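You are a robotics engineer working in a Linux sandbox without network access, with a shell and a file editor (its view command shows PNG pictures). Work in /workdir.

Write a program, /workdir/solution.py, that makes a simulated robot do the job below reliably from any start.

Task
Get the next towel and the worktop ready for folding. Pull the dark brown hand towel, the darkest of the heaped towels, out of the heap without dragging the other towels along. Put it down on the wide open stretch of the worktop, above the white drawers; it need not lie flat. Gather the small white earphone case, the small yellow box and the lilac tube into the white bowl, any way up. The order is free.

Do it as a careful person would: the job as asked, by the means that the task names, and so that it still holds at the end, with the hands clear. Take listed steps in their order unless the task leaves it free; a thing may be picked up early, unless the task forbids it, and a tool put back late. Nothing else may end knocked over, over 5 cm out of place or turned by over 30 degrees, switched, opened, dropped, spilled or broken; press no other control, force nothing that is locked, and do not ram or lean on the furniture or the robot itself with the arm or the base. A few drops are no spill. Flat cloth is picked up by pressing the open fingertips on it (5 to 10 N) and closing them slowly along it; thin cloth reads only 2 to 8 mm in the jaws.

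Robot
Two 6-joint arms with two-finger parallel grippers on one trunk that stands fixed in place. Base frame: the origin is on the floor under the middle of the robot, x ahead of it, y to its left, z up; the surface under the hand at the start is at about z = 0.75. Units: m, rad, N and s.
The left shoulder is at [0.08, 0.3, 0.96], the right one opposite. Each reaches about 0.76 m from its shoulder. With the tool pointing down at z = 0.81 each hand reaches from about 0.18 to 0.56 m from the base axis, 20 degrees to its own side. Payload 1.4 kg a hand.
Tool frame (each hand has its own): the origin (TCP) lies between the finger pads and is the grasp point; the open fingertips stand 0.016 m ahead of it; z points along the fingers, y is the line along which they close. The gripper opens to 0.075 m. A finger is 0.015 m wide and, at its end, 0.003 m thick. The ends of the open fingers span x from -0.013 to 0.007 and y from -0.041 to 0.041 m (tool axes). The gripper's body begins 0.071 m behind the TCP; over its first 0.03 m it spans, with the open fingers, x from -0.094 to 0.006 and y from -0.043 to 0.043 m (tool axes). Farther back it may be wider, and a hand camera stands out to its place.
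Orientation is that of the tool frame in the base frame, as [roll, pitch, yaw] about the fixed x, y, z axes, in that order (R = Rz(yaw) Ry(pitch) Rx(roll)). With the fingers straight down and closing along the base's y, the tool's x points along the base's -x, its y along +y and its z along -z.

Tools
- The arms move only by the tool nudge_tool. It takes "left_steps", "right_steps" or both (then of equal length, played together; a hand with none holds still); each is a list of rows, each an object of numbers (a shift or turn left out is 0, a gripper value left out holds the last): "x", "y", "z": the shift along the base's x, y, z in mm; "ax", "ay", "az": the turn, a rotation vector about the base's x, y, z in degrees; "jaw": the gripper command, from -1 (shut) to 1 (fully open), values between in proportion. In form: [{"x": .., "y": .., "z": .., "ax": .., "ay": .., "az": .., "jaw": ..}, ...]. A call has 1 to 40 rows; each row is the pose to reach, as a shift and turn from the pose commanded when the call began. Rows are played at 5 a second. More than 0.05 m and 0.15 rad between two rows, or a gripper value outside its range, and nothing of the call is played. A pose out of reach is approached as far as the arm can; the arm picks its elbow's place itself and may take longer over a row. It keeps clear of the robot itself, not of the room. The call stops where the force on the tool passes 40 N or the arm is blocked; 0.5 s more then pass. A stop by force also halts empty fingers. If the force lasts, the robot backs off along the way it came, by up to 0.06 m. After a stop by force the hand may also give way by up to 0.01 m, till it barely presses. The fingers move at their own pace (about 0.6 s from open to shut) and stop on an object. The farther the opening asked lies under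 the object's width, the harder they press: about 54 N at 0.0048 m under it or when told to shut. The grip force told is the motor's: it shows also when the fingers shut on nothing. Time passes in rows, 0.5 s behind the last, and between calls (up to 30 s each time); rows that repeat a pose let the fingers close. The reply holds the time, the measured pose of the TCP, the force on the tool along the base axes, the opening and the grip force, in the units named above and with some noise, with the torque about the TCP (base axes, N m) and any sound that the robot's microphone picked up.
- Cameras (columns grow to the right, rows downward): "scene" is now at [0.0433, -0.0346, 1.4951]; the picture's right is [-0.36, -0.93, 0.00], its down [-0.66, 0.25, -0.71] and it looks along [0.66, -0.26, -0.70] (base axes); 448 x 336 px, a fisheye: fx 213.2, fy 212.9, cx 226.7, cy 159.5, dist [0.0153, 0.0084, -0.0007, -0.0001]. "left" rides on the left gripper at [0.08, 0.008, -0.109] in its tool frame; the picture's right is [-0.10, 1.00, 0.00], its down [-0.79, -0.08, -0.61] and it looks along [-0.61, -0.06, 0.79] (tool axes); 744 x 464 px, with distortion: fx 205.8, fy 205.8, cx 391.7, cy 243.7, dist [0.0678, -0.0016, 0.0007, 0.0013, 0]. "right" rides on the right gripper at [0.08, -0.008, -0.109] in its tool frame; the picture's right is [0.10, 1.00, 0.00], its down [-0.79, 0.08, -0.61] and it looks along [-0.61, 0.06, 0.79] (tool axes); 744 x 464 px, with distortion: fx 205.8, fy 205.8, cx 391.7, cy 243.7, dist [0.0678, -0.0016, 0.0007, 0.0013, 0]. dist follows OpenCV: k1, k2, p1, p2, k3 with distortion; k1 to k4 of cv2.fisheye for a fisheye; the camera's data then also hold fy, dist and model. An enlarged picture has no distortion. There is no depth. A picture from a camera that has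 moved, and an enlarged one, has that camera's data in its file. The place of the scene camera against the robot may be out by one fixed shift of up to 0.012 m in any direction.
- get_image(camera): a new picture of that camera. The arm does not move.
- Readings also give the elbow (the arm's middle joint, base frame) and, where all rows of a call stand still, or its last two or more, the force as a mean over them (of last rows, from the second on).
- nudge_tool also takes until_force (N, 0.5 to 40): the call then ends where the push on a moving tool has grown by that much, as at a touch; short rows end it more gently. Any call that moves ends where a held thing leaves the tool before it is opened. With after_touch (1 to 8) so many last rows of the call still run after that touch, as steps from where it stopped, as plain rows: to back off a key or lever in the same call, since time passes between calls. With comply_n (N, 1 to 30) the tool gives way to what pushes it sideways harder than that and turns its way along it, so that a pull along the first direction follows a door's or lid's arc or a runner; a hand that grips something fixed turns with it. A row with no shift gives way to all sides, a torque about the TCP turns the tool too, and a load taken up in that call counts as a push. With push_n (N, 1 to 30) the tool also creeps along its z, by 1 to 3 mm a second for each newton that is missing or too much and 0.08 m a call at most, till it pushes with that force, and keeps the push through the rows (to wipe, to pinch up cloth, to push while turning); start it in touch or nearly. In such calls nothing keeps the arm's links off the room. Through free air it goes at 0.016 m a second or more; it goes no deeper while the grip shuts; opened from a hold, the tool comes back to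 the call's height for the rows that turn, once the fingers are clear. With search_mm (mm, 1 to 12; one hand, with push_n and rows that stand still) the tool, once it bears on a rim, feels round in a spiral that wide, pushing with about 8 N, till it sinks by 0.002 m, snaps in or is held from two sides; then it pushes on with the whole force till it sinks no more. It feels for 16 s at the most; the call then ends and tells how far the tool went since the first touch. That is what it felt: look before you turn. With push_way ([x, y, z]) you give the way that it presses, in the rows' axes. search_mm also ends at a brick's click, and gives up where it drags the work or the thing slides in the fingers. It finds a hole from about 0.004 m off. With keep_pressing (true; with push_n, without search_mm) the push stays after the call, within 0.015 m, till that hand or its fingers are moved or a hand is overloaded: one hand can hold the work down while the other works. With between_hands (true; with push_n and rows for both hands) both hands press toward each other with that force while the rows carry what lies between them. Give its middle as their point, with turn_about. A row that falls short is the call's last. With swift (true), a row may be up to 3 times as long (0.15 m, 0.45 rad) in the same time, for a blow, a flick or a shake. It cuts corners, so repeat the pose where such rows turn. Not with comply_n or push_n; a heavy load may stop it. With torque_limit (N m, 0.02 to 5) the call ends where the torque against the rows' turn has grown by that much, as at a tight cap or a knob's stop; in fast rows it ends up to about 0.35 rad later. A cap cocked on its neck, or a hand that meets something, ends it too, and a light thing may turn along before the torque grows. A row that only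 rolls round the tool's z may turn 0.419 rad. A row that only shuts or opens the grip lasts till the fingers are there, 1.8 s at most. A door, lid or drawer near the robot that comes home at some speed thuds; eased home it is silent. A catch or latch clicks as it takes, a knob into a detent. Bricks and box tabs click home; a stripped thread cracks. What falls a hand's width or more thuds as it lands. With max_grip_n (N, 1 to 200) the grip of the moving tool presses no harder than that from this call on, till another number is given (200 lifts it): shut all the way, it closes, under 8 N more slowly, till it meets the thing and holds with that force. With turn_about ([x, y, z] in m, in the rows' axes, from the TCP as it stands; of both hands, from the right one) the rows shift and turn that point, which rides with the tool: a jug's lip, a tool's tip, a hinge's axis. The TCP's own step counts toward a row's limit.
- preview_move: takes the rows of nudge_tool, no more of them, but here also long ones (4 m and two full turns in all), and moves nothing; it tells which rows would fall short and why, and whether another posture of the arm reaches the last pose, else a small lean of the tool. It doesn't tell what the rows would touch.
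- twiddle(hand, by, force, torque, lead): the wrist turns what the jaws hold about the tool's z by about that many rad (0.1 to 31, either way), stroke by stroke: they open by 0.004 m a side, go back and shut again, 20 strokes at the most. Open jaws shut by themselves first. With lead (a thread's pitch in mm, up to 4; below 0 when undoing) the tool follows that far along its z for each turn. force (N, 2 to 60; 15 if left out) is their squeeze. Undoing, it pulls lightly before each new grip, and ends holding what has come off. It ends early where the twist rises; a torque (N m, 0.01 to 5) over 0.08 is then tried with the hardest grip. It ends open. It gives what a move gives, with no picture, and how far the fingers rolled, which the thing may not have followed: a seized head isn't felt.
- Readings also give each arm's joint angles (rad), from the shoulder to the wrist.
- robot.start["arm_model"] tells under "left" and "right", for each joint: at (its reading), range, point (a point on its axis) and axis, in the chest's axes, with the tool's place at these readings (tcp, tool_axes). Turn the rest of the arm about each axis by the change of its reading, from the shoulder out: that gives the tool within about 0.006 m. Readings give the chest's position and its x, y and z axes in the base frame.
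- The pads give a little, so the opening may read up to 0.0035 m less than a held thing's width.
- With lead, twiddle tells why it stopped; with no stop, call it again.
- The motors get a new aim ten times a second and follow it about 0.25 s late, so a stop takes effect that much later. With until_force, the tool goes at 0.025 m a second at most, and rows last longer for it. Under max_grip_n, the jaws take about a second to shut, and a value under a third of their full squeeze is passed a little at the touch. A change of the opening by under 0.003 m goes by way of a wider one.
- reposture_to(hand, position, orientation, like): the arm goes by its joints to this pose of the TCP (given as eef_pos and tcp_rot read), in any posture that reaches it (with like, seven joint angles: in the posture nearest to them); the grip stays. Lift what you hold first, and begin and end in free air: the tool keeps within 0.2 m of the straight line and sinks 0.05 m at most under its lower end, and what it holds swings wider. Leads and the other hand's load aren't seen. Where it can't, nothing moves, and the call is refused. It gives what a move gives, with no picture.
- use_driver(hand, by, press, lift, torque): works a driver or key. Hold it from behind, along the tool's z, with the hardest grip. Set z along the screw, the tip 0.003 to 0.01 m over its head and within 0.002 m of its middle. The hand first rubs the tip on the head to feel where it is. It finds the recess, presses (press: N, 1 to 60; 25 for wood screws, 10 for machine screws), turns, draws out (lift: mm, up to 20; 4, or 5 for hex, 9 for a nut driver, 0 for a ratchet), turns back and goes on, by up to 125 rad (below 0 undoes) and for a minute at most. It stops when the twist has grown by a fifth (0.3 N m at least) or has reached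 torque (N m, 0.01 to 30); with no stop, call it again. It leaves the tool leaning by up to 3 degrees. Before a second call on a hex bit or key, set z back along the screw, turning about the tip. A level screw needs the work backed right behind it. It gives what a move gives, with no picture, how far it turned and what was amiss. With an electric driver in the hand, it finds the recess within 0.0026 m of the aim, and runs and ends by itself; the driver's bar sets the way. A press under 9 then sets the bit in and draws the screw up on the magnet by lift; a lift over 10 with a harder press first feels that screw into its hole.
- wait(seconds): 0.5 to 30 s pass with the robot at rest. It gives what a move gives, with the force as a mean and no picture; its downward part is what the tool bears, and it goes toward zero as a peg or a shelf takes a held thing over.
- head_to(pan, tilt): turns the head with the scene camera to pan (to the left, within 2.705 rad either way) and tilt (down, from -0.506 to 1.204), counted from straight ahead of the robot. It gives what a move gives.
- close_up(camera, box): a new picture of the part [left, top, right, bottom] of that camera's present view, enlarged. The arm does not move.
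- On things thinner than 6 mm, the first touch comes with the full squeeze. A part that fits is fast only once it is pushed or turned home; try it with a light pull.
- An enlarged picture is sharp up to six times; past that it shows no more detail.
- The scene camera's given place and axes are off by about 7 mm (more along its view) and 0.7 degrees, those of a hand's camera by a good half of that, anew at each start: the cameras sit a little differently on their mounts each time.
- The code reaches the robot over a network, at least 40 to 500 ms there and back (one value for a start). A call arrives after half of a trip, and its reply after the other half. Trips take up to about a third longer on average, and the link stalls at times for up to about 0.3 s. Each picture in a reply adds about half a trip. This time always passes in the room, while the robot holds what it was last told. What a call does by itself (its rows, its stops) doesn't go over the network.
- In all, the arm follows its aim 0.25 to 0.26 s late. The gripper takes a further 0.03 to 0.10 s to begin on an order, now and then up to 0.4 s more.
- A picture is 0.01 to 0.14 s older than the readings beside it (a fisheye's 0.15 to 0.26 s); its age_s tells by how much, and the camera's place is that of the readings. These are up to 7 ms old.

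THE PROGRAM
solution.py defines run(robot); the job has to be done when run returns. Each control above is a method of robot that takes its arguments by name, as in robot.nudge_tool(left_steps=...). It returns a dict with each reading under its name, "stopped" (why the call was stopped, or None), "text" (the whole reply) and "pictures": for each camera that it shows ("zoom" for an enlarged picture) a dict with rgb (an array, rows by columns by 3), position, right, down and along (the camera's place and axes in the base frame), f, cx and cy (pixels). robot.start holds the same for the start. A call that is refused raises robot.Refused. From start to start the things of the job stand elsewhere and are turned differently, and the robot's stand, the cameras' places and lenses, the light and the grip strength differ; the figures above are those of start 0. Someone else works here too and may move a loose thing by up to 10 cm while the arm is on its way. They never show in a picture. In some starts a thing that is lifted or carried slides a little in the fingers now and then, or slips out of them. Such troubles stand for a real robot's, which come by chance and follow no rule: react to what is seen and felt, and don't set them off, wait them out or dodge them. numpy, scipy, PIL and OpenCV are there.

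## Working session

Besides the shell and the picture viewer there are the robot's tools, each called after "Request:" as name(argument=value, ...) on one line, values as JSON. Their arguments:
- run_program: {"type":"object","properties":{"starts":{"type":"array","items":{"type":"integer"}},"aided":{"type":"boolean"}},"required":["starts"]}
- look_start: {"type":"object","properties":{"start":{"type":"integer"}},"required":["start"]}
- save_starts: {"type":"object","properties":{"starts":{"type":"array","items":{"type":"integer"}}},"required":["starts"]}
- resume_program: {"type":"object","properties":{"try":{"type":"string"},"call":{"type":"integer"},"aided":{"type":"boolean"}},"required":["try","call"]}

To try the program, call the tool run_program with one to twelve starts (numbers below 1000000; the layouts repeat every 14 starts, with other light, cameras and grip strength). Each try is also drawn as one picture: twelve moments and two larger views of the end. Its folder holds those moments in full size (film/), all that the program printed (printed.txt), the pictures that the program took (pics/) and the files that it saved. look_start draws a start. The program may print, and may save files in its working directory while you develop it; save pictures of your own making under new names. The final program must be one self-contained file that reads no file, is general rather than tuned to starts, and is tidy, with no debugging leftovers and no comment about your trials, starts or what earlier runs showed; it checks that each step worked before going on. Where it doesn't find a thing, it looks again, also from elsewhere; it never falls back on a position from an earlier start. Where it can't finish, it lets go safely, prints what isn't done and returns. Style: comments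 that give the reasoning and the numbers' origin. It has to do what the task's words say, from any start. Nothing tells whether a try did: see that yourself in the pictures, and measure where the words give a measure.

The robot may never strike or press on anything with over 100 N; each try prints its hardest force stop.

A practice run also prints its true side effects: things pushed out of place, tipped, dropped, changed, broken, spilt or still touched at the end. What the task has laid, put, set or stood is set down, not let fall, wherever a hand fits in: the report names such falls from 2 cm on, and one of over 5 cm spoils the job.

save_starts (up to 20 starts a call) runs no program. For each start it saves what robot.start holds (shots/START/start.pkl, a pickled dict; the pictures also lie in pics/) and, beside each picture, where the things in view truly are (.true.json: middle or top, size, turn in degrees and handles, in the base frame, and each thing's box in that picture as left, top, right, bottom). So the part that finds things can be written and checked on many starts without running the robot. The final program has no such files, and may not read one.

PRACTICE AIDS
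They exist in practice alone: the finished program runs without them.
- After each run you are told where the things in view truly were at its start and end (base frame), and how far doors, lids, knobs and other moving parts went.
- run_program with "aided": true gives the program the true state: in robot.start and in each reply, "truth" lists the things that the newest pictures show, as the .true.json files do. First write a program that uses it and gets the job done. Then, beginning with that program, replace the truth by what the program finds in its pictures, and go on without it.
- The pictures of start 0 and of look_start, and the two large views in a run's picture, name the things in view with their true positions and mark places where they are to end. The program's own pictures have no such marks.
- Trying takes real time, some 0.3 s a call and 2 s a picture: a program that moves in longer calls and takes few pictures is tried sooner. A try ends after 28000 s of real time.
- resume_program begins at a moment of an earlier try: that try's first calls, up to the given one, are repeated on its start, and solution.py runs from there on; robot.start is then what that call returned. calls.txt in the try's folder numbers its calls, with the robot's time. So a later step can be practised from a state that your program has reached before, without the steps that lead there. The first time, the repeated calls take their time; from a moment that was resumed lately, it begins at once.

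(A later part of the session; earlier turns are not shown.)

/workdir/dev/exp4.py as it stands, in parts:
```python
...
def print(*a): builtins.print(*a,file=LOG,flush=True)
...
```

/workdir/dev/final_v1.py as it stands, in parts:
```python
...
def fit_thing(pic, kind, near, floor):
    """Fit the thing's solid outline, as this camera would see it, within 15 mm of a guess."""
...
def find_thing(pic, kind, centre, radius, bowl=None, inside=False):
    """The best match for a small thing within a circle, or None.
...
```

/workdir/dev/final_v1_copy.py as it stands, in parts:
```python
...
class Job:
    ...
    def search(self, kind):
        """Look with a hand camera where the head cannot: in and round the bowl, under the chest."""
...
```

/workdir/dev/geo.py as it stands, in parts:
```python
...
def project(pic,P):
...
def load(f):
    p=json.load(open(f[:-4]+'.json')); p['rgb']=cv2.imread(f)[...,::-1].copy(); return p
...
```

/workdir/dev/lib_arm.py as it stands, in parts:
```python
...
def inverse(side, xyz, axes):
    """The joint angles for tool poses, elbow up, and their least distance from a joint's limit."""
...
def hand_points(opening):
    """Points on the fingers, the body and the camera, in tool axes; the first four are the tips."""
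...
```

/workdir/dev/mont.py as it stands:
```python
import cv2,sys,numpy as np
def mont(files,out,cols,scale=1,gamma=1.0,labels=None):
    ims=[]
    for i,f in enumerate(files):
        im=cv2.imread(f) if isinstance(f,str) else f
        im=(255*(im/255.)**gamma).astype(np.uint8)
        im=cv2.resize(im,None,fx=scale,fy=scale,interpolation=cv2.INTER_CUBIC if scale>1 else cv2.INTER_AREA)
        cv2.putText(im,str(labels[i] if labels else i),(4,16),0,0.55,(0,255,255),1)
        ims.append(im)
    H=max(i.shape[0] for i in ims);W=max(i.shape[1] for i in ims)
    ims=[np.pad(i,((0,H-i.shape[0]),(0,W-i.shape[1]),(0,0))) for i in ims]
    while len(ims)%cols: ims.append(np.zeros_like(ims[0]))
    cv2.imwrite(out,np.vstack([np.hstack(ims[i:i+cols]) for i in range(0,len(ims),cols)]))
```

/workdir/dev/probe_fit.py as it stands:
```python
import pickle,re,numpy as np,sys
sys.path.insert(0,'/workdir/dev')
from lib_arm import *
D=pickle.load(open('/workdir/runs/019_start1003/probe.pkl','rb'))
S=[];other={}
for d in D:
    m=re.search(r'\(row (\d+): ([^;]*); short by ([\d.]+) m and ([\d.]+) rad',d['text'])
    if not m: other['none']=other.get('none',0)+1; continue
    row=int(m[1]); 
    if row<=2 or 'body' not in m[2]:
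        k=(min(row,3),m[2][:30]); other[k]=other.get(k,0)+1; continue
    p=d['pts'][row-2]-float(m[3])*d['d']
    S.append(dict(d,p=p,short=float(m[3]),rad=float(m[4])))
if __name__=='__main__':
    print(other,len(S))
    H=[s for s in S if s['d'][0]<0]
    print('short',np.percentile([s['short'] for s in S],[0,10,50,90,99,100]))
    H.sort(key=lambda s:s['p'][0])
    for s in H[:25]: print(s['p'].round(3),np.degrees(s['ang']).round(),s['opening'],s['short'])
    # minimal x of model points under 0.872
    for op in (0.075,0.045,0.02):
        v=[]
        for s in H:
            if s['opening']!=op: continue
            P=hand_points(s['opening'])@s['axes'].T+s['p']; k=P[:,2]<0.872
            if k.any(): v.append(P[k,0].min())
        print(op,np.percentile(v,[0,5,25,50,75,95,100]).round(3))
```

Request:
resume_program(try="015_start1007", call=108)

```text
start 1007: the program ran to its end; ended at 129 s after 1 calls; force stops 0; side effects: hand towel dark is still touched; picture: runs/022_start1007/film.png
truly, at the start (base frame, m): dark brown hand towel middle [0.274, -0.77, 0.763], its own corners [[0.238, -0.922, 0.753], [0.107, -0.651, 0.754], [0.108, -0.721, 0.754], [0.205, -0.925, 0.759]], 27% lying open; folding top top [0.537, -0.311, 0.75], turned -135.0 degrees; white earphone case middle [0.319, -0.066, 0.763], turned 61.0 degrees; white bowl middle [0.506, 0.062, 0.781], turned 68.0 degrees; yellow plaster box middle [0.308, -0.165, 0.763], turned 118.0 degrees; lilac hand cream tube middle [0.442, -0.22, 0.758], turned 7.0 degrees; top white drawer unit drawer middle [0.318, -0.275, 0.639], slid to 0.0 (shut 0.0, open 0.475)
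truly, at the end (base frame, m): dark brown hand towel middle [0.275, -0.77, 0.764], its own corners [[0.238, -0.922, 0.753], [0.109, -0.651, 0.753], [0.112, -0.715, 0.754], [0.205, -0.925, 0.759]], 27% lying open; folding top top [0.537, -0.311, 0.75], turned -135.0 degrees; white earphone case middle [0.505, 0.081, 0.773], turned 176.0 degrees; white bowl middle [0.506, 0.062, 0.781], turned 69.0 degrees; yellow plaster box middle [0.515, 0.04, 0.775], turned 88.0 degrees; lilac hand cream tube middle [0.499, 0.042, 0.793], turned -52.0 degrees; slate grey hand towel middle [0.137, -0.735, 0.816], its own corners [[0.277, -0.812, 0.838], [0.016, -0.576, 0.735], [-0.055, -0.704, 0.819], [0.158, -0.957, 0.753]], 26% lying open; dark mauve bath towel middle [0.105, -0.804, 0.792], its own corners [[0.322, -0.845, 0.778], [-0.107, -0.792, 0.753], [-0.092, -0.698, 0.808], [0.329, -0.74, 0.849]], 11% lying open; mauve grey bath towel middle [0.081, -0.887, 0.827], its own corners [[0.337, -0.876, 0.808], [-0.129, -0.742, 0.81], [-0.151, -0.824, 0.808], [0.325, -0.841, 0.881]], 13% lying open; white slotted basket middle [0.283, -1.027, 0.792], turned -137.0 degrees; black glasses middle [0.301, -1.044, 0.809], turned -137.0 degrees; top white drawer unit drawer middle [0.318, -0.275, 0.639], slid to 0.0 (shut 0.0, open 0.475)
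truly, parts that move: top white drawer unit drawer slides from 0 (shut) to 475 (open) mm: 0 at the start, 0 to 0 on the way, 0 at the end
{'stopped': 'stopped in row 1 (right hand): the held thing left the tool; the commanded pose is now the measured one', 'time_s': 127.8, 'right_eef_pos': [0.3056, -0.6473, 0.7803], 'right_tcp_rot': [-2.866, 0.235, 2.183], 'right_ft_force': [4.9, -2.7, 3.0], 'right_mean force': [-1.17, 1.26, 8.6], 'right_ft_torque': [0.0, 0.12, -0.07], 'right_width': 0.0288, 'right_finger_force': 1.9, 'right_joint angles': [-0.852, 0.766, 0.0, 1.592, 0.578, 1.869, 0.108], 'right_elbow': [0.194, -0.4531, 1.15], "right joints allow a turn about the tool's z of": [1.92, -2.269]}
time_s: 127.8
left_eef_pos: [0.2368, 0.4507, 1.0191]
left_tcp_rot: [3.133, 0.047, -2.442]
left_ft_force: [-0.1, -0.6, -0.3]
left_mean force: [1.23, 0.37, 0.58]
left_ft_torque: [-0.02, 0.01, 0.01]
left_width: 0.0408
left_finger_force: 0.0
left_joint angles: [-0.698, -0.016, 0.0, 1.679, 1.433, 1.58, 0.002]
left_elbow: [0.072, 0.3098, 1.224]
right_eef_pos: [0.3056, -0.6473, 0.7803]
right_tcp_rot: [-2
{'stopped': None, 'time_s': 128.9, 'right_eef_pos': [0.3066, -0.6468, 0.7805], 'right_tcp_rot': [-2.867, 0.236, 2.185], 'right_ft_force': [2.6, -2.7, 1.1], 'right_mean force': [1.33, -1.12, 1.77], 'right_ft_torque': [-0.04, 0.07, -0.02], 'right_width': 0.0256, 'right_finger_force': 0.9, 'right_joint angles': [-0.848, 0.766, 0.0, 1.592, 0.579, 1.869, 0.11], 'right_elbow': [0.1939, -0.4521, 1.15]}
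```

Request:
resume_program(try="015_start1007", call=168)

```text
start 1007: the program ran to its end; ended at 192 s after 1 calls; force stops 1, the hardest at 40 N; side effects: hand towel dark is still touched; picture: runs/023_start1007/film.png
truly, at the start (base frame, m): dark brown hand towel middle [0.274, -0.77, 0.763], its own corners [[0.238, -0.922, 0.753], [0.107, -0.651, 0.754], [0.108, -0.721, 0.754], [0.205, -0.925, 0.759]], 27% lying open; folding top top [0.537, -0.311, 0.75], turned -135.0 degrees; white earphone case middle [0.319, -0.066, 0.763], turned 61.0 degrees; white bowl middle [0.506, 0.062, 0.781], turned 68.0 degrees; yellow plaster box middle [0.308, -0.165, 0.763], turned 118.0 degrees; lilac hand cream tube middle [0.442, -0.22, 0.758], turned 7.0 degrees; top white drawer unit drawer middle [0.318, -0.275, 0.639], slid to 0.0 (shut 0.0, open 0.475)
truly, at the end (base frame, m): dark brown hand towel middle [0.28, -0.766, 0.763], its own corners [[0.238, -0.922, 0.753], [0.115, -0.649, 0.753], [0.121, -0.708, 0.756], [0.206, -0.925, 0.76]], 29% lying open; folding top top [0.537, -0.311, 0.75], turned -135.0 degrees; white earphone case middle [0.505, 0.081, 0.773], turned 176.0 degrees; white bowl middle [0.506, 0.062, 0.781], turned 69.0 degrees; yellow plaster box middle [0.515, 0.04, 0.775], turned 88.0 degrees; lilac hand cream tube middle [0.499, 0.042, 0.793], turned -52.0 degrees; slate grey hand towel middle [0.138, -0.734, 0.815], its own corners [[0.278, -0.812, 0.837], [0.016, -0.576, 0.735], [-0.055, -0.704, 0.819], [0.158, -0.957, 0.753]], 26% lying open; dark mauve bath towel middle [0.106, -0.804, 0.792], its own corners [[0.323, -0.844, 0.778], [-0.107, -0.792, 0.753], [-0.092, -0.698, 0.808], [0.33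, -0.74, 0.85]], 11% lying open; mauve grey bath towel middle [0.082, -0.887, 0.827], its own corners [[0.338, -0.875, 0.808], [-0.129, -0.742, 0.81], [-0.151, -0.824, 0.808], [0.326, -0.842, 0.88]], 13% lying open; top white drawer unit drawer middle [0.318, -0.275, 0.639], slid to 0.0 (shut 0.0, open 0.475); white slotted basket middle [0.283, -1.027, 0.792], turned -137.0 degrees; second white drawer unit drawer middle [0.318, -0.275, 0.509], slid to -0.0 (shut 0.0, open 0.475)
truly, parts that move: top white drawer unit drawer slides from 0 (shut) to 475 (open) mm: 0 at the start, 0 to 0 on the way, 0 at the end; second white drawer unit drawer slides from 0 (shut) to 475 (open) mm: -0 at the start, -0 to -0 on the way, -0 at the end; clear box lid turns from 0 (shut) to 100 (open) degrees: -0 at the start, -0 to -0 on the way, -0 at the end
{'stopped': 'stopped in row 1 (right hand): the force on the tool passed its limit at 40 N (the readings are from after the stop); the commanded pose is now the measured one', 'time_s': 191.1, 'right_eef_pos': [0.2936, -0.6014, 0.7767], 'right_tcp_rot': [-2.733, 0.038, -2.81], 'right_ft_force': [-0.9, 1.9, 2.2], 'right_mean force': [-2.5, 7.54, 21.33], 'right_ft_torque': [0.02, 0.02, -0.01], 'right_width': 0.0648, 'right_finger_force': 0.6, 'right_joint angles': [-0.74, 0.496, 0.0, 2.183, 0.084, 1.731, -1.096], 'right_elbow': [0.167, -0.3981, 1.192], "right joints allow a turn about the tool's z of": [3.316, -0.873]}
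time_s: 191.1
left_eef_pos: [0.2369, 0.4506, 1.0192]
left_tcp_rot: [3.133, 0.047, -2.442]
left_ft_force: [0.0, -0.6, -0.2]
left_mean force: [0.75, 0.09, 0.76]
left_ft_torque: [-0.01, 0.03, 0.0]
left_width: 0.0408
left_finger_force: 0.0
left_joint angles: [-0.698, -0.016, 0.0, 1.679, 1.433, 1.58, 0.0]
left_elbow: [0.072, 0.3098, 1.224]
right_eef_pos: [0.2936, -0.6014, 0.7767]
right_tcp_rot: [-2.733
{'stopped': None, 'time_s': 192.2, 'right_eef_pos': [0.2945, -0.602, 0.7768], 'right_tcp_rot': [-2.73, 0.044, -2.808], 'right_ft_force': [0.1, 0.9, 0.0], 'right_mean force': [0.86, 0.44, 0.78], 'right_ft_torque': [-0.04, 0.0, -0.07], 'right_width': 0.0608, 'right_finger_force': 0.1, 'right_joint angles': [-0.742, 0.496, 0.0, 2.183, 0.077, 1.726, -1.096], 'right_elbow': [0.167, -0.3981, 1.192]}
```

```bash
cd /workdir && python3 - <<'E'
import glob,re
for f in sorted(glob.glob('runs/0*/log.txt')):
    L=open(f).read().split('\n')
    hems=[i for i,l in enumerate(L) if ' find_hem ' in l]
    if not hems: continue
    N=[(i,l) for i,l in enumerate(L) if 'rows at' in l and i>hems[0]]
    for k,(i,l) in enumerate(N):
        m=re.search(r'rows at \[([^\]]*)\] w ([\d.]+) g ([\d.]+) F \[([^\]]*)\](.*)',l)
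        z=float(m[1].split()[2])
        if z<0.79 and float(m[2])>0.07 and k+2<len(N):
            out=[f.split('/')[1],m[1],'F',m[4]]
            for _,l2 in N[k+1:k+3]:
                m2=re.search(r'rows at \[([^\]]*)\] w ([\d.]+) g ([\d.]+) F \[([^\]]*)\](.*)',l2); out+=['|',m2[1].split()[2],m2[2],m2[3],m2[4].split(',')[2],m2[5][:40]]
            hs=[re.search(r'-> (.*)',L[j])[1] for j in hems if j<i][-4:]
            print(*out,[h.split(',')[1] if h!='None' else h for h in hs])
E
```

```text
010_start0  0.425 -0.603  0.779 F -2.5, 1.1, 6.1 | 0.781 0.0103 50.1  7.4    | 1.18 0.0096 46.6  4.2    [' 2.154', ' 2.177', ' 2.187']
010_start10  0.352 -0.676  0.777 F 0.2, 0.9, 6.8 | 0.782 0.0104 48.3  9.7    | 1.175 0.0096 45.0  7.0    [' 2.154', ' 2.242', ' 2.239']
010_start11  0.317 -0.646  0.775 F -1.3, 1.6, 9.8 | 0.779 0.0112 58.5  11.2    | 1.173 0.0101 50.7  0.3    [' 2.174', ' 2.181', ' 2.195']
010_start3  0.357 -0.611  0.775 F -1.8, 2.4, 8.3 | 0.778 0.0105 49.2  9.1    | 1.177 0.0099 45.6  1.9    [' 2.154', ' 2.104', ' 2.128']
010_start4  0.713 -0.301  0.787 F -10.6, 0.5, 8.0 | 0.786 0.0081 26.5  5.7    | 1.154 0.0073 23.6  4.7    [' 2.957', ' 2.992', ' 2.964']
010_start6  0.311 -0.634  0.773 F -3.2, 5.9, 10.1 | 0.778 0.0106 52.4  11.9    | 1.177 0.0103 51.6  -1.3    [' 2.154', ' 2.233', ' 2.230']
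011_start29  0.427 -0.616  0.777 F -2.5, 1.2, 6.2 | 0.782 0.0125 52.0  6.8    | 1.18 0.0122 49.4  -10.4    [' 2.154', ' 2.128', ' 2.133']
011_start30  0.304 -0.655  0.778 F 0.2, 3.3, 11.6 | 0.783 0.0148 45.6  12.4    | 1.175 0.0137 41.1  4.9    [' 2.128', ' 2.173', ' 2.181']
011_start33  0.318 -0.671  0.777 F -1.1, 2.2, 8.3 | 0.782 0.0103 56.9  9.4    | 1.127 0.0497 0.1  4.1    [' 2.154', ' 2.168', ' 2.181']
011_start33  0.383 -0.621  0.788 F 1.4, 1.3, 9.1 | 0.78 0.0094 60.5  6.7    | 0.979 0.009 59.1  -8.1    [' 2.181', ' 1.927', ' 2.434', ' 2.487']
011_start33  0.417 -0.569  0.776 F 1.6, 0.4, 8.8 | 0.78 0.0088 34.5  10.8    | 1.178 0.0079 28.5  0.4    [' 1.522', ' 2.128', ' 2.201', ' 2.169']
011_start35  0.39  -0.656  0.776 F -3.8, 3.6, 7.1 | 0.781 0.0112 55.5  8.2    | 1.174 0.01 49.6  2.7    [' 2.171', ' 2.180', ' 2.181']
011_start36  0.348 -0.616  0.776 F -0.4, 0.8, 8.5 | 0.781 0.0127 56.0  9.7    | 1.181 0.0124 53.4  8.4    [' 2.154', ' 2.207', ' 2.208']
011_start37  0.346 -0.602  0.774 F -0.5, 3.7, 12.3 | 0.778 0.0127 56.2  11.8    | 1.171 0.0125 53.3  -8.8    [' 2.181', ' 2.233', ' 2.207']
011_start4  0.679 -0.28   0.783 F -4.8, -1.0, 6.9 | 0.785 0.0085 46.0  5.8    | 1.145 0.0083 44.2  5.6    [' 3.001', ' 3.026', ' 3.018']
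011_start40  0.354 -0.62   0.774 F -0.5, 3.4, 11.0 | 0.779 0.0133 49.6  11.9    | 1.178 0.0125 48.5  -7.9    [' 2.171', ' 2.181', ' 2.182']
011_start41  0.327 -0.628  0.773 F 2.0, 0.1, 10.6 | 0.772 0.0064 19.8  9.1    | 1.173 0.0064 18.9  3.6    [' 2.181', ' 2.156', ' 2.154']
011_start46  0.674 -0.274  0.784 F -5.8, -0.4, 5.8 | 0.783 0.0047 8.5  4.9    | 1.173 0.0043 7.5  -7.4    [' 2.919', ' 3.038', ' 3.001']
011_start60  0.666 -0.284  0.782 F -7.3, 0.5, 6.2 | 0.785 0.0094 50.6  6.0    | 1.163 0.0092 49.1  -6.3    [' 2.981', ' 3.038', ' 3.038']
011_start74  0.67  -0.278  0.782 F -9.1, 0.0, 6.1 | 0.785 0.0084 52.5  8.0    | 1.164 0.0079 49.2  3.0    [' 2.927', ' 3.038', ' 3.023']
012_start33  0.315 -0.67   0.778 F -1.0, 1.5, 8.8 | 0.778 0.0387 1.5  8.5    | 0.782 0.0126 57.4  9.8    [' 2.174', ' 2.181', ' 2.181']
012_start42  0.418 -0.605  0.776 F 0.2, 1.6, 10.6 | 0.777 0.0413 2.5  9.2    | 0.78 0.0104 51.8  10.6    [' 2.181', ' 2.173', ' 2.163']
012_start43  0.425 -0.617  0.775 F -3.7, 3.8, 8.5 | 0.775 0.0372 0.0  10.0    | 0.779 0.0129 55.1  9.1    [' 2.165', ' 2.154', ' 2.141']
012_start44  0.312 -0.654  0.777 F -1.6, 4.4, 10.7 | 0.779 0.0378 1.6  10.6    | 0.782 0.0133 49.5  11.0    [' 2.154', ' 2.181', ' 2.207']
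012_start45  0.359 -0.613  0.775 F -1.8, 2.8, 8.7 | 0.775 0.038 2.1  8.4    | 0.778 0.011 54.2  9.9    [' 2.181', ' 2.101', ' 2.108']
012_start48  0.309 -0.63   0.773 F 0.1, 2.4, 8.9 | 0.775 0.0373 2.3  9.6    | 0.777 0.0111 56.9  10.1    [' 2.150', ' 2.221', ' 2.233']
012_start49  0.391 -0.652  0.776 F -0.1, 0.1, 8.5 | 0.777 0.037 2.0  8.4    | 0.78 0.0106 60.0  10.5    [' 2.155', ' 2.171', ' 2.181']
012_start50  0.346 -0.614  0.775 F -2.7, 4.9, 9.9 | 0.776 0.0384 1.8  9.6    | 0.78 0.013 54.8  11.0    [' 2.159', ' 2.233', ' 2.239']
012_start51  0.35  -0.609  0.775 F -2.6, 3.2, 10.8 | 0.775 0.037 2.4  10.8    | 0.778 0.0112 59.0  11.0    [' 2.154', ' 2.207', ' 2.207']
012_start52  0.347 -0.668  0.776 F -4.1, 5.3, 11.2 | 0.778 0.0386 2.3  10.1    | 0.781 0.0101 50.3  10.8    [' 2.131', ' 2.207', ' 2.233']
012_start53  0.318 -0.642  0.775 F -0.3, 1.2, 11.3 | 0.775 0.0384 2.2  10.1    | 0.778 0.0104 59.7  11.6    [' 2.128', ' 2.195', ' 2.200']
012_start54  0.348 -0.613  0.775 F 0.4, 2.1, 10.0 | 0.777 0.0382 1.6  9.8    | 0.78 0.0131 49.8  11.9    [' 2.154', ' 2.154', ' 2.181']
014_start55  0.314 -0.635  0.773 F -1.3, 2.5, 10.9 | 0.774 0.0371 1.9  9.8    | 0.777 0.0131 50.6  11.5    [' 2.154', ' 2.164', ' 2.154']
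014_start56  0.424 -0.608  0.777 F -1.4, 1.9, 7.5 | 0.777 0.0418 2.2  8.2    | 0.78 0.013 50.5  7.8    [' 2.205', ' 2.154', ' 2.171']
014_start57  0.421 -0.623  0.776 F 1.0, -0.1, 6.5 | 0.776 0.0385 2.1  7.7    | 0.779 0.0144 50.0  8.6    [' 2.154', ' 2.131', ' 2.154']
014_start58  0.31  -0.648  0.778 F -0.1, 1.7, 8.9 | 0.779 0.0369 1.9  8.8    | 0.782 0.0132 50.2  11.7    [' 2.154', ' 2.149', ' 2.154']
014_start59  0.358 -0.612  0.775 F -0.8, 2.0, 8.9 | 0.775 0.0363 2.3  8.7    | 0.778 0.0111 54.2  11.4    [' 2.156', ' 2.078', ' 2.095']
014_start61  0.318 -0.663  0.777 F 0.6, 0.5, 8.4 | 0.778 0.0369 2.1  7.9    | 0.781 0.0108 54.8  9.3    [' 2.176', ' 2.181', ' 2.183']
014_start62  0.31  -0.633  0.774 F -1.1, 3.0, 8.3 | 0.776 0.0369 2.9  9.0    | 0.779 0.0102 54.9  9.6    [' 2.128', ' 2.208', ' 2.233']
014_start63  0.398 -0.654  0.777 F 2.8, -2.1, 6.9 | 0.777 0.0383 0.6  6.4    | 0.78 0.0108 53.3  7.9    [' 2.181', ' 2.203', ' 2.231']
014_start64  0.36  -0.617  0.776 F -2.0, 2.2, 9.2 | 0.777 0.0362 1.9  9.6    | 0.78 0.0097 58.8  9.8    [' 2.154', ' 2.207', ' 2.233']
014_start65  0.342 -0.601  0.773 F -2.5, 4.7, 11.8 | 0.774 0.0412 1.8  11.1    | 0.777 0.0112 58.7  11.5    [' 2.154', ' 2.239', ' 2.233']
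014_start66  0.353 -0.673  0.777 F -1.6, 3.0, 7.9 | 0.778 0.0383 1.4  8.0    | 0.782 0.0084 47.0  9.1    [' 2.170', ' 2.233', ' 2.254']
014_start68  0.349 -0.614  0.775 F -0.4, 1.4, 9.4 | 0.776 0.0361 1.8  10.0    | 0.78 0.0133 50.0  11.6    [' 2.181', ' 2.150', ' 2.181']
020_start1007  0.316 -0.632  0.774 F -0.5, 1.8, 10.1 | 0.773 0.0356 0.4  10.8    | 0.776 0.0128 55.0  11.4    [' 2.133', ' 2.154', ' 2.181']
```

```bash
cd /workdir && cat > dev/probe_eval.py <<'E'
import sys; sys.path.insert(0,'/workdir/dev')
from probe_fit import *
np.set_printoptions(precision=3,suppress=True,linewidth=200)
A=np.array([s['axes'] for s in S]); P=np.array([s['p'] for s in S]); hor=np.array([s['d'][0]<0 for s in S]); ang=np.degrees([s['ang'] for s in S])
def dense(op,n=13):
    z=np.linspace(0.016,-0.071,n)
    edge=np.interp(-z,(-0.016,0.005,0.026,0.048,0.071),(-0.013,-0.022,-0.036,-0.055,-0.094))
    thick=np.interp(-z,(-0.016,0.071),(0.003,0.028))
    half=[(x,op/2+t,zz) for zz,e,t in zip(z,edge,thick) for x in (e,0.007)]
    half += [(0.007, 0.043, -0.1), (0.06, 0.03, -0.118), (0.1, 0.03, -0.09), (0.115, 0.03, -0.115)]
    return np.array([(x, side * y, z) for x, y, z in half for side in (1, -1)])
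def model(W):
    x,y,z=np.moveaxis(W,-1,0)
    chest=np.minimum(0.164-x,0.035-np.abs(z-0.825)).max(-1)
    sh=np.minimum(0.07 - np.hypot(x - 0.06, np.abs(y) - 0.3), 1.05 - z).max(-1)
    return chest,sh
for name,H in (('sparse',hand_points(0.075)),('dense',dense(0.075))):
    c,s=model(H@A.transpose(0,2,1)+P[:,None]); e=np.maximum(c,s)
    low=(P[:,2]<0.78)&(P[:,0]<0.23)
    print(name,'all',np.percentile(e,[0,1,5,25,50,75,95,100]),'low',low.sum(),np.percentile(e[low],[0,1,5,25,50,75,95,100]))
    for i in np.flatnonzero(low)[np.argsort(e[low])[:10]]: print('  ',e[i].round(3),c[i].round(3),s[i].round(3),P[i],ang[i].round())
print('worst overall')
for i in np.argsort(e)[:25]: print('  ',e[i].round(3),c[i].round(3),s[i].round(3),P[i],ang[i].round(), inverse('right',P[i],A[i])[0])
E
python3 dev/probe_eval.py
```

```text
sparse all [-0.048 -0.025 -0.011 -0.001  0.001  0.005  0.022  0.051] low 470 [-0.02  -0.01  -0.005 -0.001  0.     0.003  0.021  0.05 ]
   -0.02 -0.02 -0.106 [ 0.221 -0.151  0.768] [147.  18.  33.]
   -0.016 -0.016 -0.177 [ 0.225 -0.055  0.768] [142.  28.  12.]
   -0.013 -0.013 -0.187 [ 0.215 -0.028  0.768] [145.  22.  27.]
   -0.011 -0.011 -0.175 [ 0.23  -0.036  0.768] [108.  19.  12.]
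   -0.011 -0.011 -0.194 [0.21  0.042 0.768] [145.  48.   1.]
   -0.01 -0.01 -0.194 [ 0.213 -0.034  0.768] [124.  22.  27.]
   -0.01 -0.01 -0.085 [ 0.229 -0.14   0.761] [111.  44.   2.]
   -0.009 -0.009 -0.191 [ 0.216 -0.013  0.768] [105.   5.  27.]
   -0.008 -0.008 -0.167 [0.22  0.033 0.768] [101.  17.  17.]
   -0.008 -0.008 -0.096 [ 0.224 -0.128  0.768] [109.  36.   8.]
dense all [-0.046 -0.025 -0.008 -0.     0.002  0.005  0.022  0.051] low 470 [-0.012 -0.007 -0.004  0.     0.002  0.003  0.021  0.05 ]
   -0.012 -0.012 -0.106 [ 0.221 -0.151  0.768] [147.  18.  33.]
   -0.009 -0.009 -0.177 [ 0.225 -0.055  0.768] [142.  28.  12.]
   -0.008 -0.008 -0.194 [0.21  0.042 0.768] [145.  48.   1.]
   -0.008 -0.008 -0.053 [ 0.224 -0.314  0.768] [-123.   -6.  -46.]
   -0.007 -0.007 -0.045 [ 0.215 -0.324  0.768] [118. -16.  50.]
   -0.007 -0.007 -0.194 [ 0.213 -0.034  0.768] [124.  22.  27.]
   -0.007 -0.007 -0.187 [ 0.215 -0.028  0.768] [145.  22.  27.]
   -0.007 -0.007 -0.082 [ 0.223 -0.195  0.768] [119.  -1.  38.]
   -0.007 -0.007 -0.175 [ 0.23  -0.036  0.768] [108.  19.  12.]
   -0.006 -0.006 -0.123 [ 0.221 -0.13   0.768] [120.   1.  39.]
worst overall
   -0.046 -0.046 -0.23 [ 0.301 -0.043  0.768] [124. -53.  -5.] [ 1.22   1.16   1.403  1.164 -0.779 -0.744]
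   -0.037 -0.037 -0.203 [ 0.295 -0.08   0.768] [155. -59.  31.] [ 1.198  1.272  1.37   1.394 -0.771 -0.811]
   -0.035 -0.035 -0.101 [ 0.292 -0.16   0.768] [ 94. -33. -32.] [ 1.07   0.687  2.263  0.335 -0.772 -0.691]
   -0.034 -0.034 -0.098 [ 0.301 -0.2    0.768] [ 80. -56. -48.] [ 1.036  1.03   2.063  0.663 -1.096 -0.441]
   -0.032 -0.032 -0.041 [ 0.3   -0.263  0.768] [-149.  -52.  -19.] [-0.561  0.761  2.803 -0.51   0.951  1.919]
   -0.03 -0.03 -0.185 [ 0.287 -0.059  0.768] [ 91. -43. -30.] [ 1.206  1.068  1.528  1.05  -0.756 -0.394]
   -0.03 -0.03 -0.047 [ 0.279 -0.276  0.768] [-117.  -57.    2.] [-0.705  0.791  2.604  0.031  0.963  1.205]
   -0.029 -0.029 -0.038 [ 0.287 -0.294  0.768] [166. -55.  46.] [ 0.823  0.991  2.333  0.553 -1.007 -1.223]
   -0.028 -0.028 -0.196 [ 0.3   -0.008  0.768] [132. -36. -12.] [ 1.237  0.867  1.754  0.633 -0.644 -1.096]
   -0.028 -0.028 -0.182 [ 0.288 -0.1    0.768] [137. -48.  11.] [ 1.165  0.982  1.739  0.993 -0.667 -0.937]
   -0.028 -0.028 -0.028 [ 0.274 -0.228  0.768] [-125.  -49.   -6.] [-0.429  0.673  2.851 -0.44   0.861  1.738]
   -0.027 -0.027 -0.154 [ 0.254 -0.096  0.887] [171. -44.  37.] [ 1.302  0.688  1.793  1.414 -0.655 -1.141]
   -0.025 -0.025 -0.063 [ 0.279 -0.254  0.768] [102. -27. -27.] [ 0.825  0.409  2.804 -0.252 -0.627 -1.133]
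   -0.025 -0.026 -0.025 [ 0.279 -0.264  0.768] [-159.  -55.  -41.] [-0.678  0.931  2.51   0.249  1.048  1.385]
   -0.024 -0.024 -0.074 [ 0.286 -0.264  0.785] [117. -46. -11.] [ 0.867  0.549  2.61   0.134 -0.815 -1.192]
   -0.024 -0.024 -0.058 [ 0.275 -0.288  0.768] [-103.  -48.   15.] [-0.724  0.669  2.646  0.009  0.854  1.108]
   -0.023 -0.023 -0.167 [0.294 0.047 0.768] [123. -13. -35.] [ 1.26   0.715  2.006  0.039 -0.527 -1.065]
   -0.022 -0.022 -0.186 [0.295 0.014 0.768] [142. -14. -34.] [ 1.18   0.571  2.355 -0.322 -0.345 -1.469]
   -0.022 -0.022 -0.047 [ 0.3   -0.262  0.768] [144. -36.  -3.] [ 0.712  0.438  2.872 -0.398 -0.6   -1.888]
   -0.022 -0.022 -0.057 [ 0.301 -0.253  0.768] [ 81. -21. -45.] [ 0.822  0.559  2.727 -0.407 -0.823 -0.856]
   -0.021 -0.021 -0.148 [ 0.266 -0.105  0.831] [172. -18.  36.] [ 1.145  0.645  1.867  1.193 -0.414 -1.633]
   -0.02 -0.02 -0.104 [ 0.294 -0.056  0.768] [ 88.  19. -47.] [ 1.157  0.532  2.522 -0.542 -0.65  -0.45 ]
   -0.02 -0.02 -0.202 [ 0.287 -0.023  0.768] [ 76. -39. -45.] [ 1.243  1.26   1.176  1.314 -0.832 -0.091]
   -0.02 -0.02 -0.169 [ 0.295 -0.053  0.768] [130.  -5. -41.] [ 1.083  0.49   2.659 -0.668 -0.314 -1.321]
   -0.019 -0.019 -0.069 [ 0.269 -0.185  0.768] [-68. -55.  39.] [-0.279  0.942  2.786 -0.835  1.092  1.429]
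```

```bash
cd /workdir && grep -H -A1 PREVIEW runs/01[0-7]*/log.txt | cut -c1-330 | head -60
```

```text
runs/011_start33/log.txt:[ 167.8 r 1161] #164 PREVIEW right hand would fall short: row 1, 2, 3, 4, 5, 6, 7 (row 1: joint 4 at its end (1 is at the shoulder); short by 0.018 m and 0.017 rad; no clear posture reaches the last pose from here; it does with the tool turned by [-0.419, -0.314, -0.105] rad about the base axes)
runs/011_start33/log.txt-[ 168.7 r 1177] #165 right 7 rows at [ 0.324 -0.689  1.164] w 0.0497 g 0.1 F [-2.0, 3.3, -4.9]  
--
runs/011_start33/log.txt:[ 187.8 r 1362] #183 PREVIEW right hand would fall short: row 11, 12, 13, 14, 15, 16, 17, 18, 19, 20 (row 11: joint 4 at its end (1 is at the shoulder); short by 0.02 m and 0.017 rad; no clear posture reaches the last pose from here; it does with the tool turned by [-0.035, -0.227, 0.122] rad about the b
runs/011_start33/log.txt-[ 190.7 r 1435] #184 right 20 rows at [ 0.398 -0.638  0.979] w 0.009 g 59.1 F [-4.6, 5.6, -8.1]  
--
runs/011_start33/log.txt:[ 209.9 r 1584] #207 PREVIEW right hand would fall short: row 4, 5, 6, 7, 8 (row 4: the arm is stretched; short by 0.008 m and 0.017 rad; another posture of the arm reaches the last pose)
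runs/011_start33/log.txt-[ 211.7 r 1597] #208 right 10 rows at [ 0.458 -0.78   0.837] w 0.0751 g 0.1 F [-3.3, 6.2, 1.1]  
```

```bash
cd /workdir && python3 - <<'E'
import sys,json; sys.path.insert(0,'dev'); sys.path.insert(0,'.')
import numpy as np
from geo import load
from mont import mont
import final_v1 as S
d='runs/017_start1003/pics/'
fs=['027_right','044_left','051_right','056_right']
for f in fs:
    p=load(d+f+'.png'); print(f,np.round(p['position'],3),S.project(p,[0.181,-0.164,0.77]))
    print('  ',S.fit_thing(p,S.CASE,np.array([0.181,-0.164]),S.TABLE), S.find_thing(p,S.CASE,np.array([0.2,-0.2]),0.13))
p=load(d+'034_zoom.png'); print(S.fit_thing(p,S.CASE,np.array([0.175,-0.168]),S.TABLE))
d2='runs/015_start1003/pics/'
for f in ['016_right','021_right','026_right','046_right','054_left','074_right','082_left','085_left']:
    p=load(d2+f+'.png'); print(f,np.round(p['position'],3),S.find_thing(p,S.CASE,np.array([0.2,-0.2]),0.13), S.find_thing(p,S.CASE,np.array([0.181,-0.164]),0.04))
mont([d+f+'.png' for f in fs],'view/a.png',2,1,0.7,fs)
E
```

```text
027_right [ 0.148 -0.09   0.999] [426.6851911  177.09320863]
   Seen(xy=array([ 0.181, -0.171]), yaw=np.float64(2.356194490192345), score=np.float64(0.6545406579971313)) Seen(xy=array([ 0.18, -0.17]), yaw=np.float64(2.356194490192345), score=np.float64(0.6451237499713898))
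044_left [0.406 0.101 1.008] [nan nan]
   Seen(xy=array([ 0.167, -0.169]), yaw=np.float64(-0.10471975511965978), score=np.float64(-0.49999999999999994)) None
051_right [ 0.224 -0.306  1.041] [561.60264648  27.83969351]
   Seen(xy=array([ 0.17 , -0.169]), yaw=np.float64(2.722713633111154), score=np.float64(0.42386796325445175)) None
056_right [ 0.253 -0.064  1.041] [ 406.36307681 -243.24818234]
   Seen(xy=array([ 0.167, -0.169]), yaw=np.float64(-0.10471975511965978), score=np.float64(-0.49999999999999994)) None
Seen(xy=array([ 0.171, -0.17 ]), yaw=np.float64(2.356194490192345), score=np.float64(0.551860123872757))
016_right [ 0.198 -0.187  0.946] Seen(xy=array([ 0.202, -0.185]), yaw=np.float64(2.356194490192345), score=np.float64(1.1795814633369446)) Seen(xy=array([ 0.202, -0.185]), yaw=np.float64(2.356194490192345), score=np.float64(1.179678499698639))
021_right [ 0.196 -0.188  1.008] Seen(xy=array([ 0.178, -0.168]), yaw=np.float64(2.303834612632515), score=np.float64(1.123344749212265)) Seen(xy=array([ 0.178, -0.168]), yaw=np.float64(2.303834612632515), score=np.float64(1.122849017381668))
026_right [ 0.148 -0.09   0.999] Seen(xy=array([ 0.181, -0.171]), yaw=np.float64(2.356194490192345), score=np.float64(0.6520073413848877)) Seen(xy=array([ 0.181, -0.171]), yaw=np.float64(2.356194490192345), score=np.float64(0.652363121509552))
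046_right [ 0.233 -0.217  1.042] Seen(xy=array([ 0.182, -0.173]), yaw=np.float64(2.356194490192345), score=np.float64(1.135466992855072)) Seen(xy=array([ 0.182, -0.173]), yaw=np.float64(2.356194490192345), score=np.float64(1.1347432732582092))
054_left [ 0.164 -0.074  0.996] Seen(xy=array([ 0.188, -0.18 ]), yaw=np.float64(2.199114857512855), score=np.float64(1.0129795670509338)) Seen(xy=array([ 0.188, -0.18 ]), yaw=np.float64(2.199114857512855), score=np.float64(1.0133387446403503))
074_right [ 0.233 -0.224  1.041] Seen(xy=array([ 0.181, -0.173]), yaw=np.float64(2.356194490192345), score=np.float64(1.0996032655239105)) Seen(xy=array([ 0.181, -0.173]), yaw=np.float64(2.356194490192345), score=np.float64(1.0994040071964264))
082_left [ 0.169 -0.075  0.99 ] Seen(xy=array([ 0.188, -0.178]), yaw=np.float64(2.2514747350726854), score=np.float64(1.1611839532852173)) Seen(xy=array([ 0.188, -0.178]), yaw=np.float64(2.2514747350726854), score=np.float64(1.1625942587852478))
085_left [ 0.184 -0.081  0.925] Seen(xy=array([ 0.185, -0.175]), yaw=np.float64(2.2514747350726854), score=np.float64(1.0646485686302185)) Seen(xy=array([ 0.185, -0.175]), yaw=np.float64(2.303834612632515), score=np.float64(1.0723505914211273))
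```

View /workdir/view/a.png

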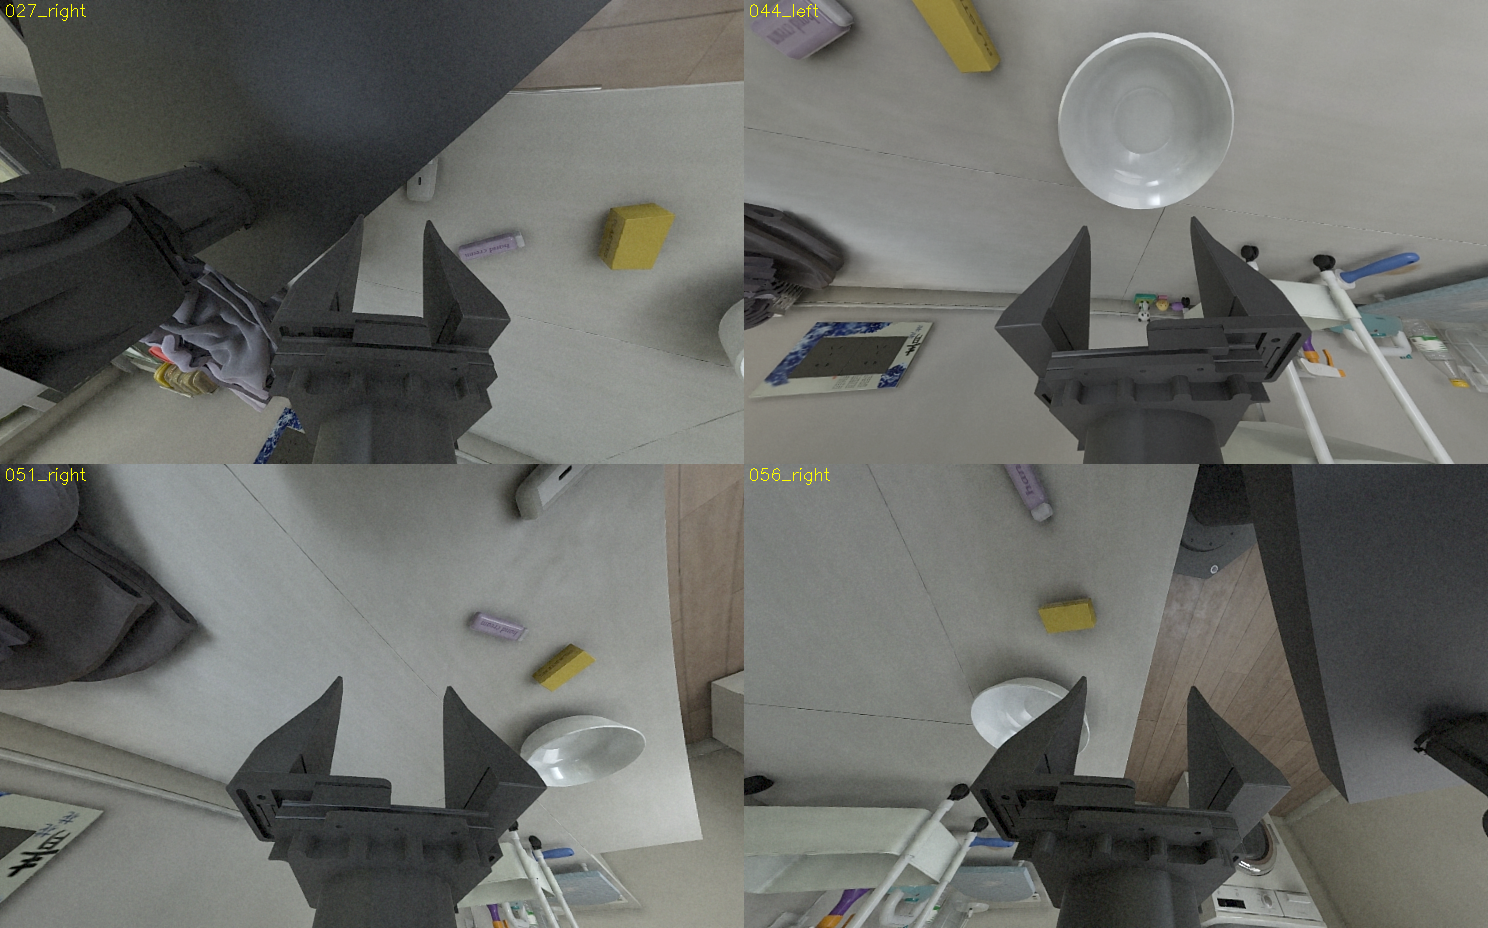

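```bash
cd /workdir && cat > dev/probe_eval.py <<'E'
import sys; sys.path.insert(0,'/workdir/dev')
from probe_fit import *
np.set_printoptions(precision=3,suppress=True,linewidth=200)
A=np.array([s['axes'] for s in S]); P=np.array([s['p'] for s in S]); hor=np.array([s['d'][0]<0 for s in S]); ang=np.degrees([s['ang'] for s in S])
def dense(op,extra,n=9):
    z=np.linspace(0.016,-0.071,n)
    edge=np.interp(-z,(-0.016,0.005,0.026,0.048,0.071),(-0.013,-0.022,-0.036,-0.055,-0.094))
    thick=np.interp(-z,(-0.016,0.071),(0.003,0.028))
    half=[(x,op/2+t,zz) for zz,e,t in zip(z,edge,thick) for x in (e,0.007)]
    half += [(0.007, 0.043, -0.1), (0.06, 0.03, -0.118), (0.1, 0.03, -0.09), (0.115, 0.03, -0.115)]+extra
    return np.array([(x, side * y, z) for x, y, z in half for side in (1, -1)])
def model(W,r=0.07):
    x,y,z=np.moveaxis(W,-1,0)
    chest=np.minimum(0.164-x,0.035-np.abs(z-0.825)).max(-1)
    sh=np.minimum(r - np.hypot(x - 0.06, np.abs(y) - 0.3), 1.05 - z).max(-1)
    return chest,sh
ex=[(-0.094,0.02,-0.071),(-0.094,0.043,-0.1),(-0.075,0.03,-0.19),(-0.015,0.03,-0.19)]
for name,H,r in (('dense',dense(0.075,[]),0.07),('ex',dense(0.075,ex),0.07),('ex',dense(0.075,ex),0.06),('ex',dense(0.075,ex),0.05)):
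    c,s=model(H@A.transpose(0,2,1)+P[:,None],r); e=np.maximum(c,s)
    low=(P[:,2]<0.78)&(P[:,0]<0.23)
    print(name,r,'all',np.percentile(e,[0,1,5,25,50,75,95,100]),'low',low.sum(),np.percentile(e[low],[0,1,5,25,50,75,95,100]))
    k=(c<-0.012); print('  not chest',k.sum(),np.percentile(s[k&(s>c)],[0,5,25,50,75,95,100]))
print('worst overall')
for i in np.argsort(e)[:25]: print('  ',e[i].round(3),c[i].round(3),s[i].round(3),P[i],ang[i].round(), inverse('right',P[i],A[i])[0])
E
python3 dev/probe_eval.py
```

```text
dense 0.07 all [-0.046 -0.025 -0.009 -0.001  0.001  0.005  0.022  0.051] low 470 [-0.012 -0.007 -0.004 -0.     0.001  0.003  0.021  0.05 ]
  not chest 81 [-0.028 -0.006  0.009  0.02   0.029  0.041  0.051]
ex 0.07 all [-0.016 -0.011 -0.006 -0.     0.002  0.007  0.022  0.051] low 470 [-0.012 -0.007 -0.004 -0.     0.001  0.003  0.021  0.05 ]
  not chest 44 [0.001 0.005 0.011 0.02  0.029 0.042 0.051]
ex 0.06 all [-0.016 -0.011 -0.006 -0.     0.001  0.005  0.019  0.041] low 470 [-0.012 -0.007 -0.004 -0.     0.001  0.003  0.019  0.04 ]
  not chest 44 [-0.009 -0.005  0.002  0.012  0.022  0.032  0.041]
ex 0.05 all [-0.016 -0.013 -0.006 -0.     0.001  0.004  0.018  0.031] low 470 [-0.012 -0.007 -0.004 -0.     0.001  0.003  0.019  0.03 ]
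  not chest 44 [-0.016 -0.015 -0.006  0.005  0.016  0.025  0.031]
worst overall
   -0.016 -0.024 -0.016 [ 0.182 -0.261  0.898] [64. 44. 25.] [-0.36  -0.164  2.465  1.348  0.729 -1.858]
   -0.016 -0.016 -0.081 [ 0.282 -0.304  0.768] [-37.  45. -15.] [ 0.419  0.25   2.714  0.024 -0.815  1.103]
   -0.015 -0.015 -0.191 [0.248 0.001 0.768] [161.  15.  16.] [ 1.044  0.815  1.571  1.086  0.187 -1.831]
   -0.015 -0.08 -0.015 [ 0.157 -0.313  0.969] [-51. -16.  15.] [-0.745 -0.37   2.272  1.474  0.305  0.151]
   -0.015 -0.017 -0.015 [ 0.169 -0.309  0.887] [-132.   -8.  -37.] [-0.714  0.045  2.418  1.33   0.127  1.496]
   -0.015 -0.031 -0.015 [ 0.168 -0.31   0.895] [75. 20. 20.] [-0.23  -0.248  2.425  1.329  0.344 -1.672]
   -0.014 -0.014 -0.079 [ 0.234 -0.267  0.768] [127. -52.  33.] [ 0.879  0.99   2.093  0.981 -0.546 -0.777]
   -0.014 -0.014 -0.091 [ 0.234 -0.233  0.768] [129. -53.  35.] [ 0.959  1.061  1.936  1.127 -0.494 -0.709]
   -0.014 -0.014 -0.124 [ 0.294 -0.056  0.768] [ 88.  19. -47.] [ 1.157  0.532  2.522 -0.542 -0.65  -0.45 ]
   -0.014 -0.014 -0.076 [ 0.269 -0.185  0.768] [-68. -55.  39.] [-0.279  0.942  2.786 -0.835  1.092  1.429]
   -0.014 -0.031 -0.014 [ 0.17  -0.313  0.893] [-44.  30. -35.] [ 0.459 -0.121  2.444  1.326 -0.616  1.557]
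   -0.014 -0.014 -0.217 [ 0.24  -0.034  0.768] [158.  17.  19.] [ 0.996  0.755  1.704  1.07   0.209 -1.86 ]
   -0.013 -0.013 -0.095 [ 0.261 -0.245  0.792] [136.  -4.  21.] [ 0.596  0.352  2.344  0.799 -0.146 -1.735]
   -0.013 -0.013 -0.067 [ 0.296 -0.197  0.768] [ 83.   1. -48.] [ 0.925  0.458  2.823 -0.655 -0.683 -0.696]
   -0.013 -0.013 -0.019 [ 0.175 -0.326  0.878] [94.  1. 16.] [ 0.121 -0.277  2.514  1.176  0.023 -1.525]
   -0.013 -0.02 -0.013 [ 0.178 -0.312  0.896] [ 96. -36.   8.] [ 0.769 -0.019  2.501  1.186 -0.388 -0.76 ]
   -0.013 -0.013 -0.103 [ 0.277 -0.081  0.768] [ 90.   7. -42.] [ 1.165  0.466  2.518 -0.289 -0.61  -0.509]
   -0.012 -0.012 -0.055 [ 0.155 -0.147  0.89 ] [-72. -52. -24.] [0.166 0.34  2.416 1.114 0.713 0.937]
   -0.012 -0.012 -0.126 [ 0.221 -0.151  0.768] [147.  18.  33.] [ 0.814  0.685  1.982  1.107  0.159 -1.9  ]
   -0.012 -0.012 -0.216 [ 0.231 -0.01   0.768] [127.   9.  31.] [ 1.007  0.972  1.364  1.271  0.311 -1.322]
   -0.011 -0.011 -0.131 [ 0.293 -0.045  0.768] [25. 46. 14.] [ 0.818  0.401  2.684 -0.773 -0.041  0.265]
   -0.011 -0.011 -0.086 [ 0.268 -0.164  0.768] [ 91. -21. -32.] [ 1.086  0.521  2.437  0.192 -0.649 -0.61 ]
   -0.011 -0.011 -0.207 [ 0.215 -0.028  0.768] [145.  22.  27.] [ 0.995  0.85   1.585  1.201  0.361 -1.718]
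   -0.01 -0.01 -0.046 [ 0.186 -0.171  0.885] [-81. -47. -12.] [-0.068  0.139  2.542  0.958  0.709  1.066]
   -0.01 -0.01 -0.168 [ 0.283 -0.105  0.827] [133.  -7. -11.] [ 0.958  0.168  2.352  0.449 -0.165 -1.398]
```

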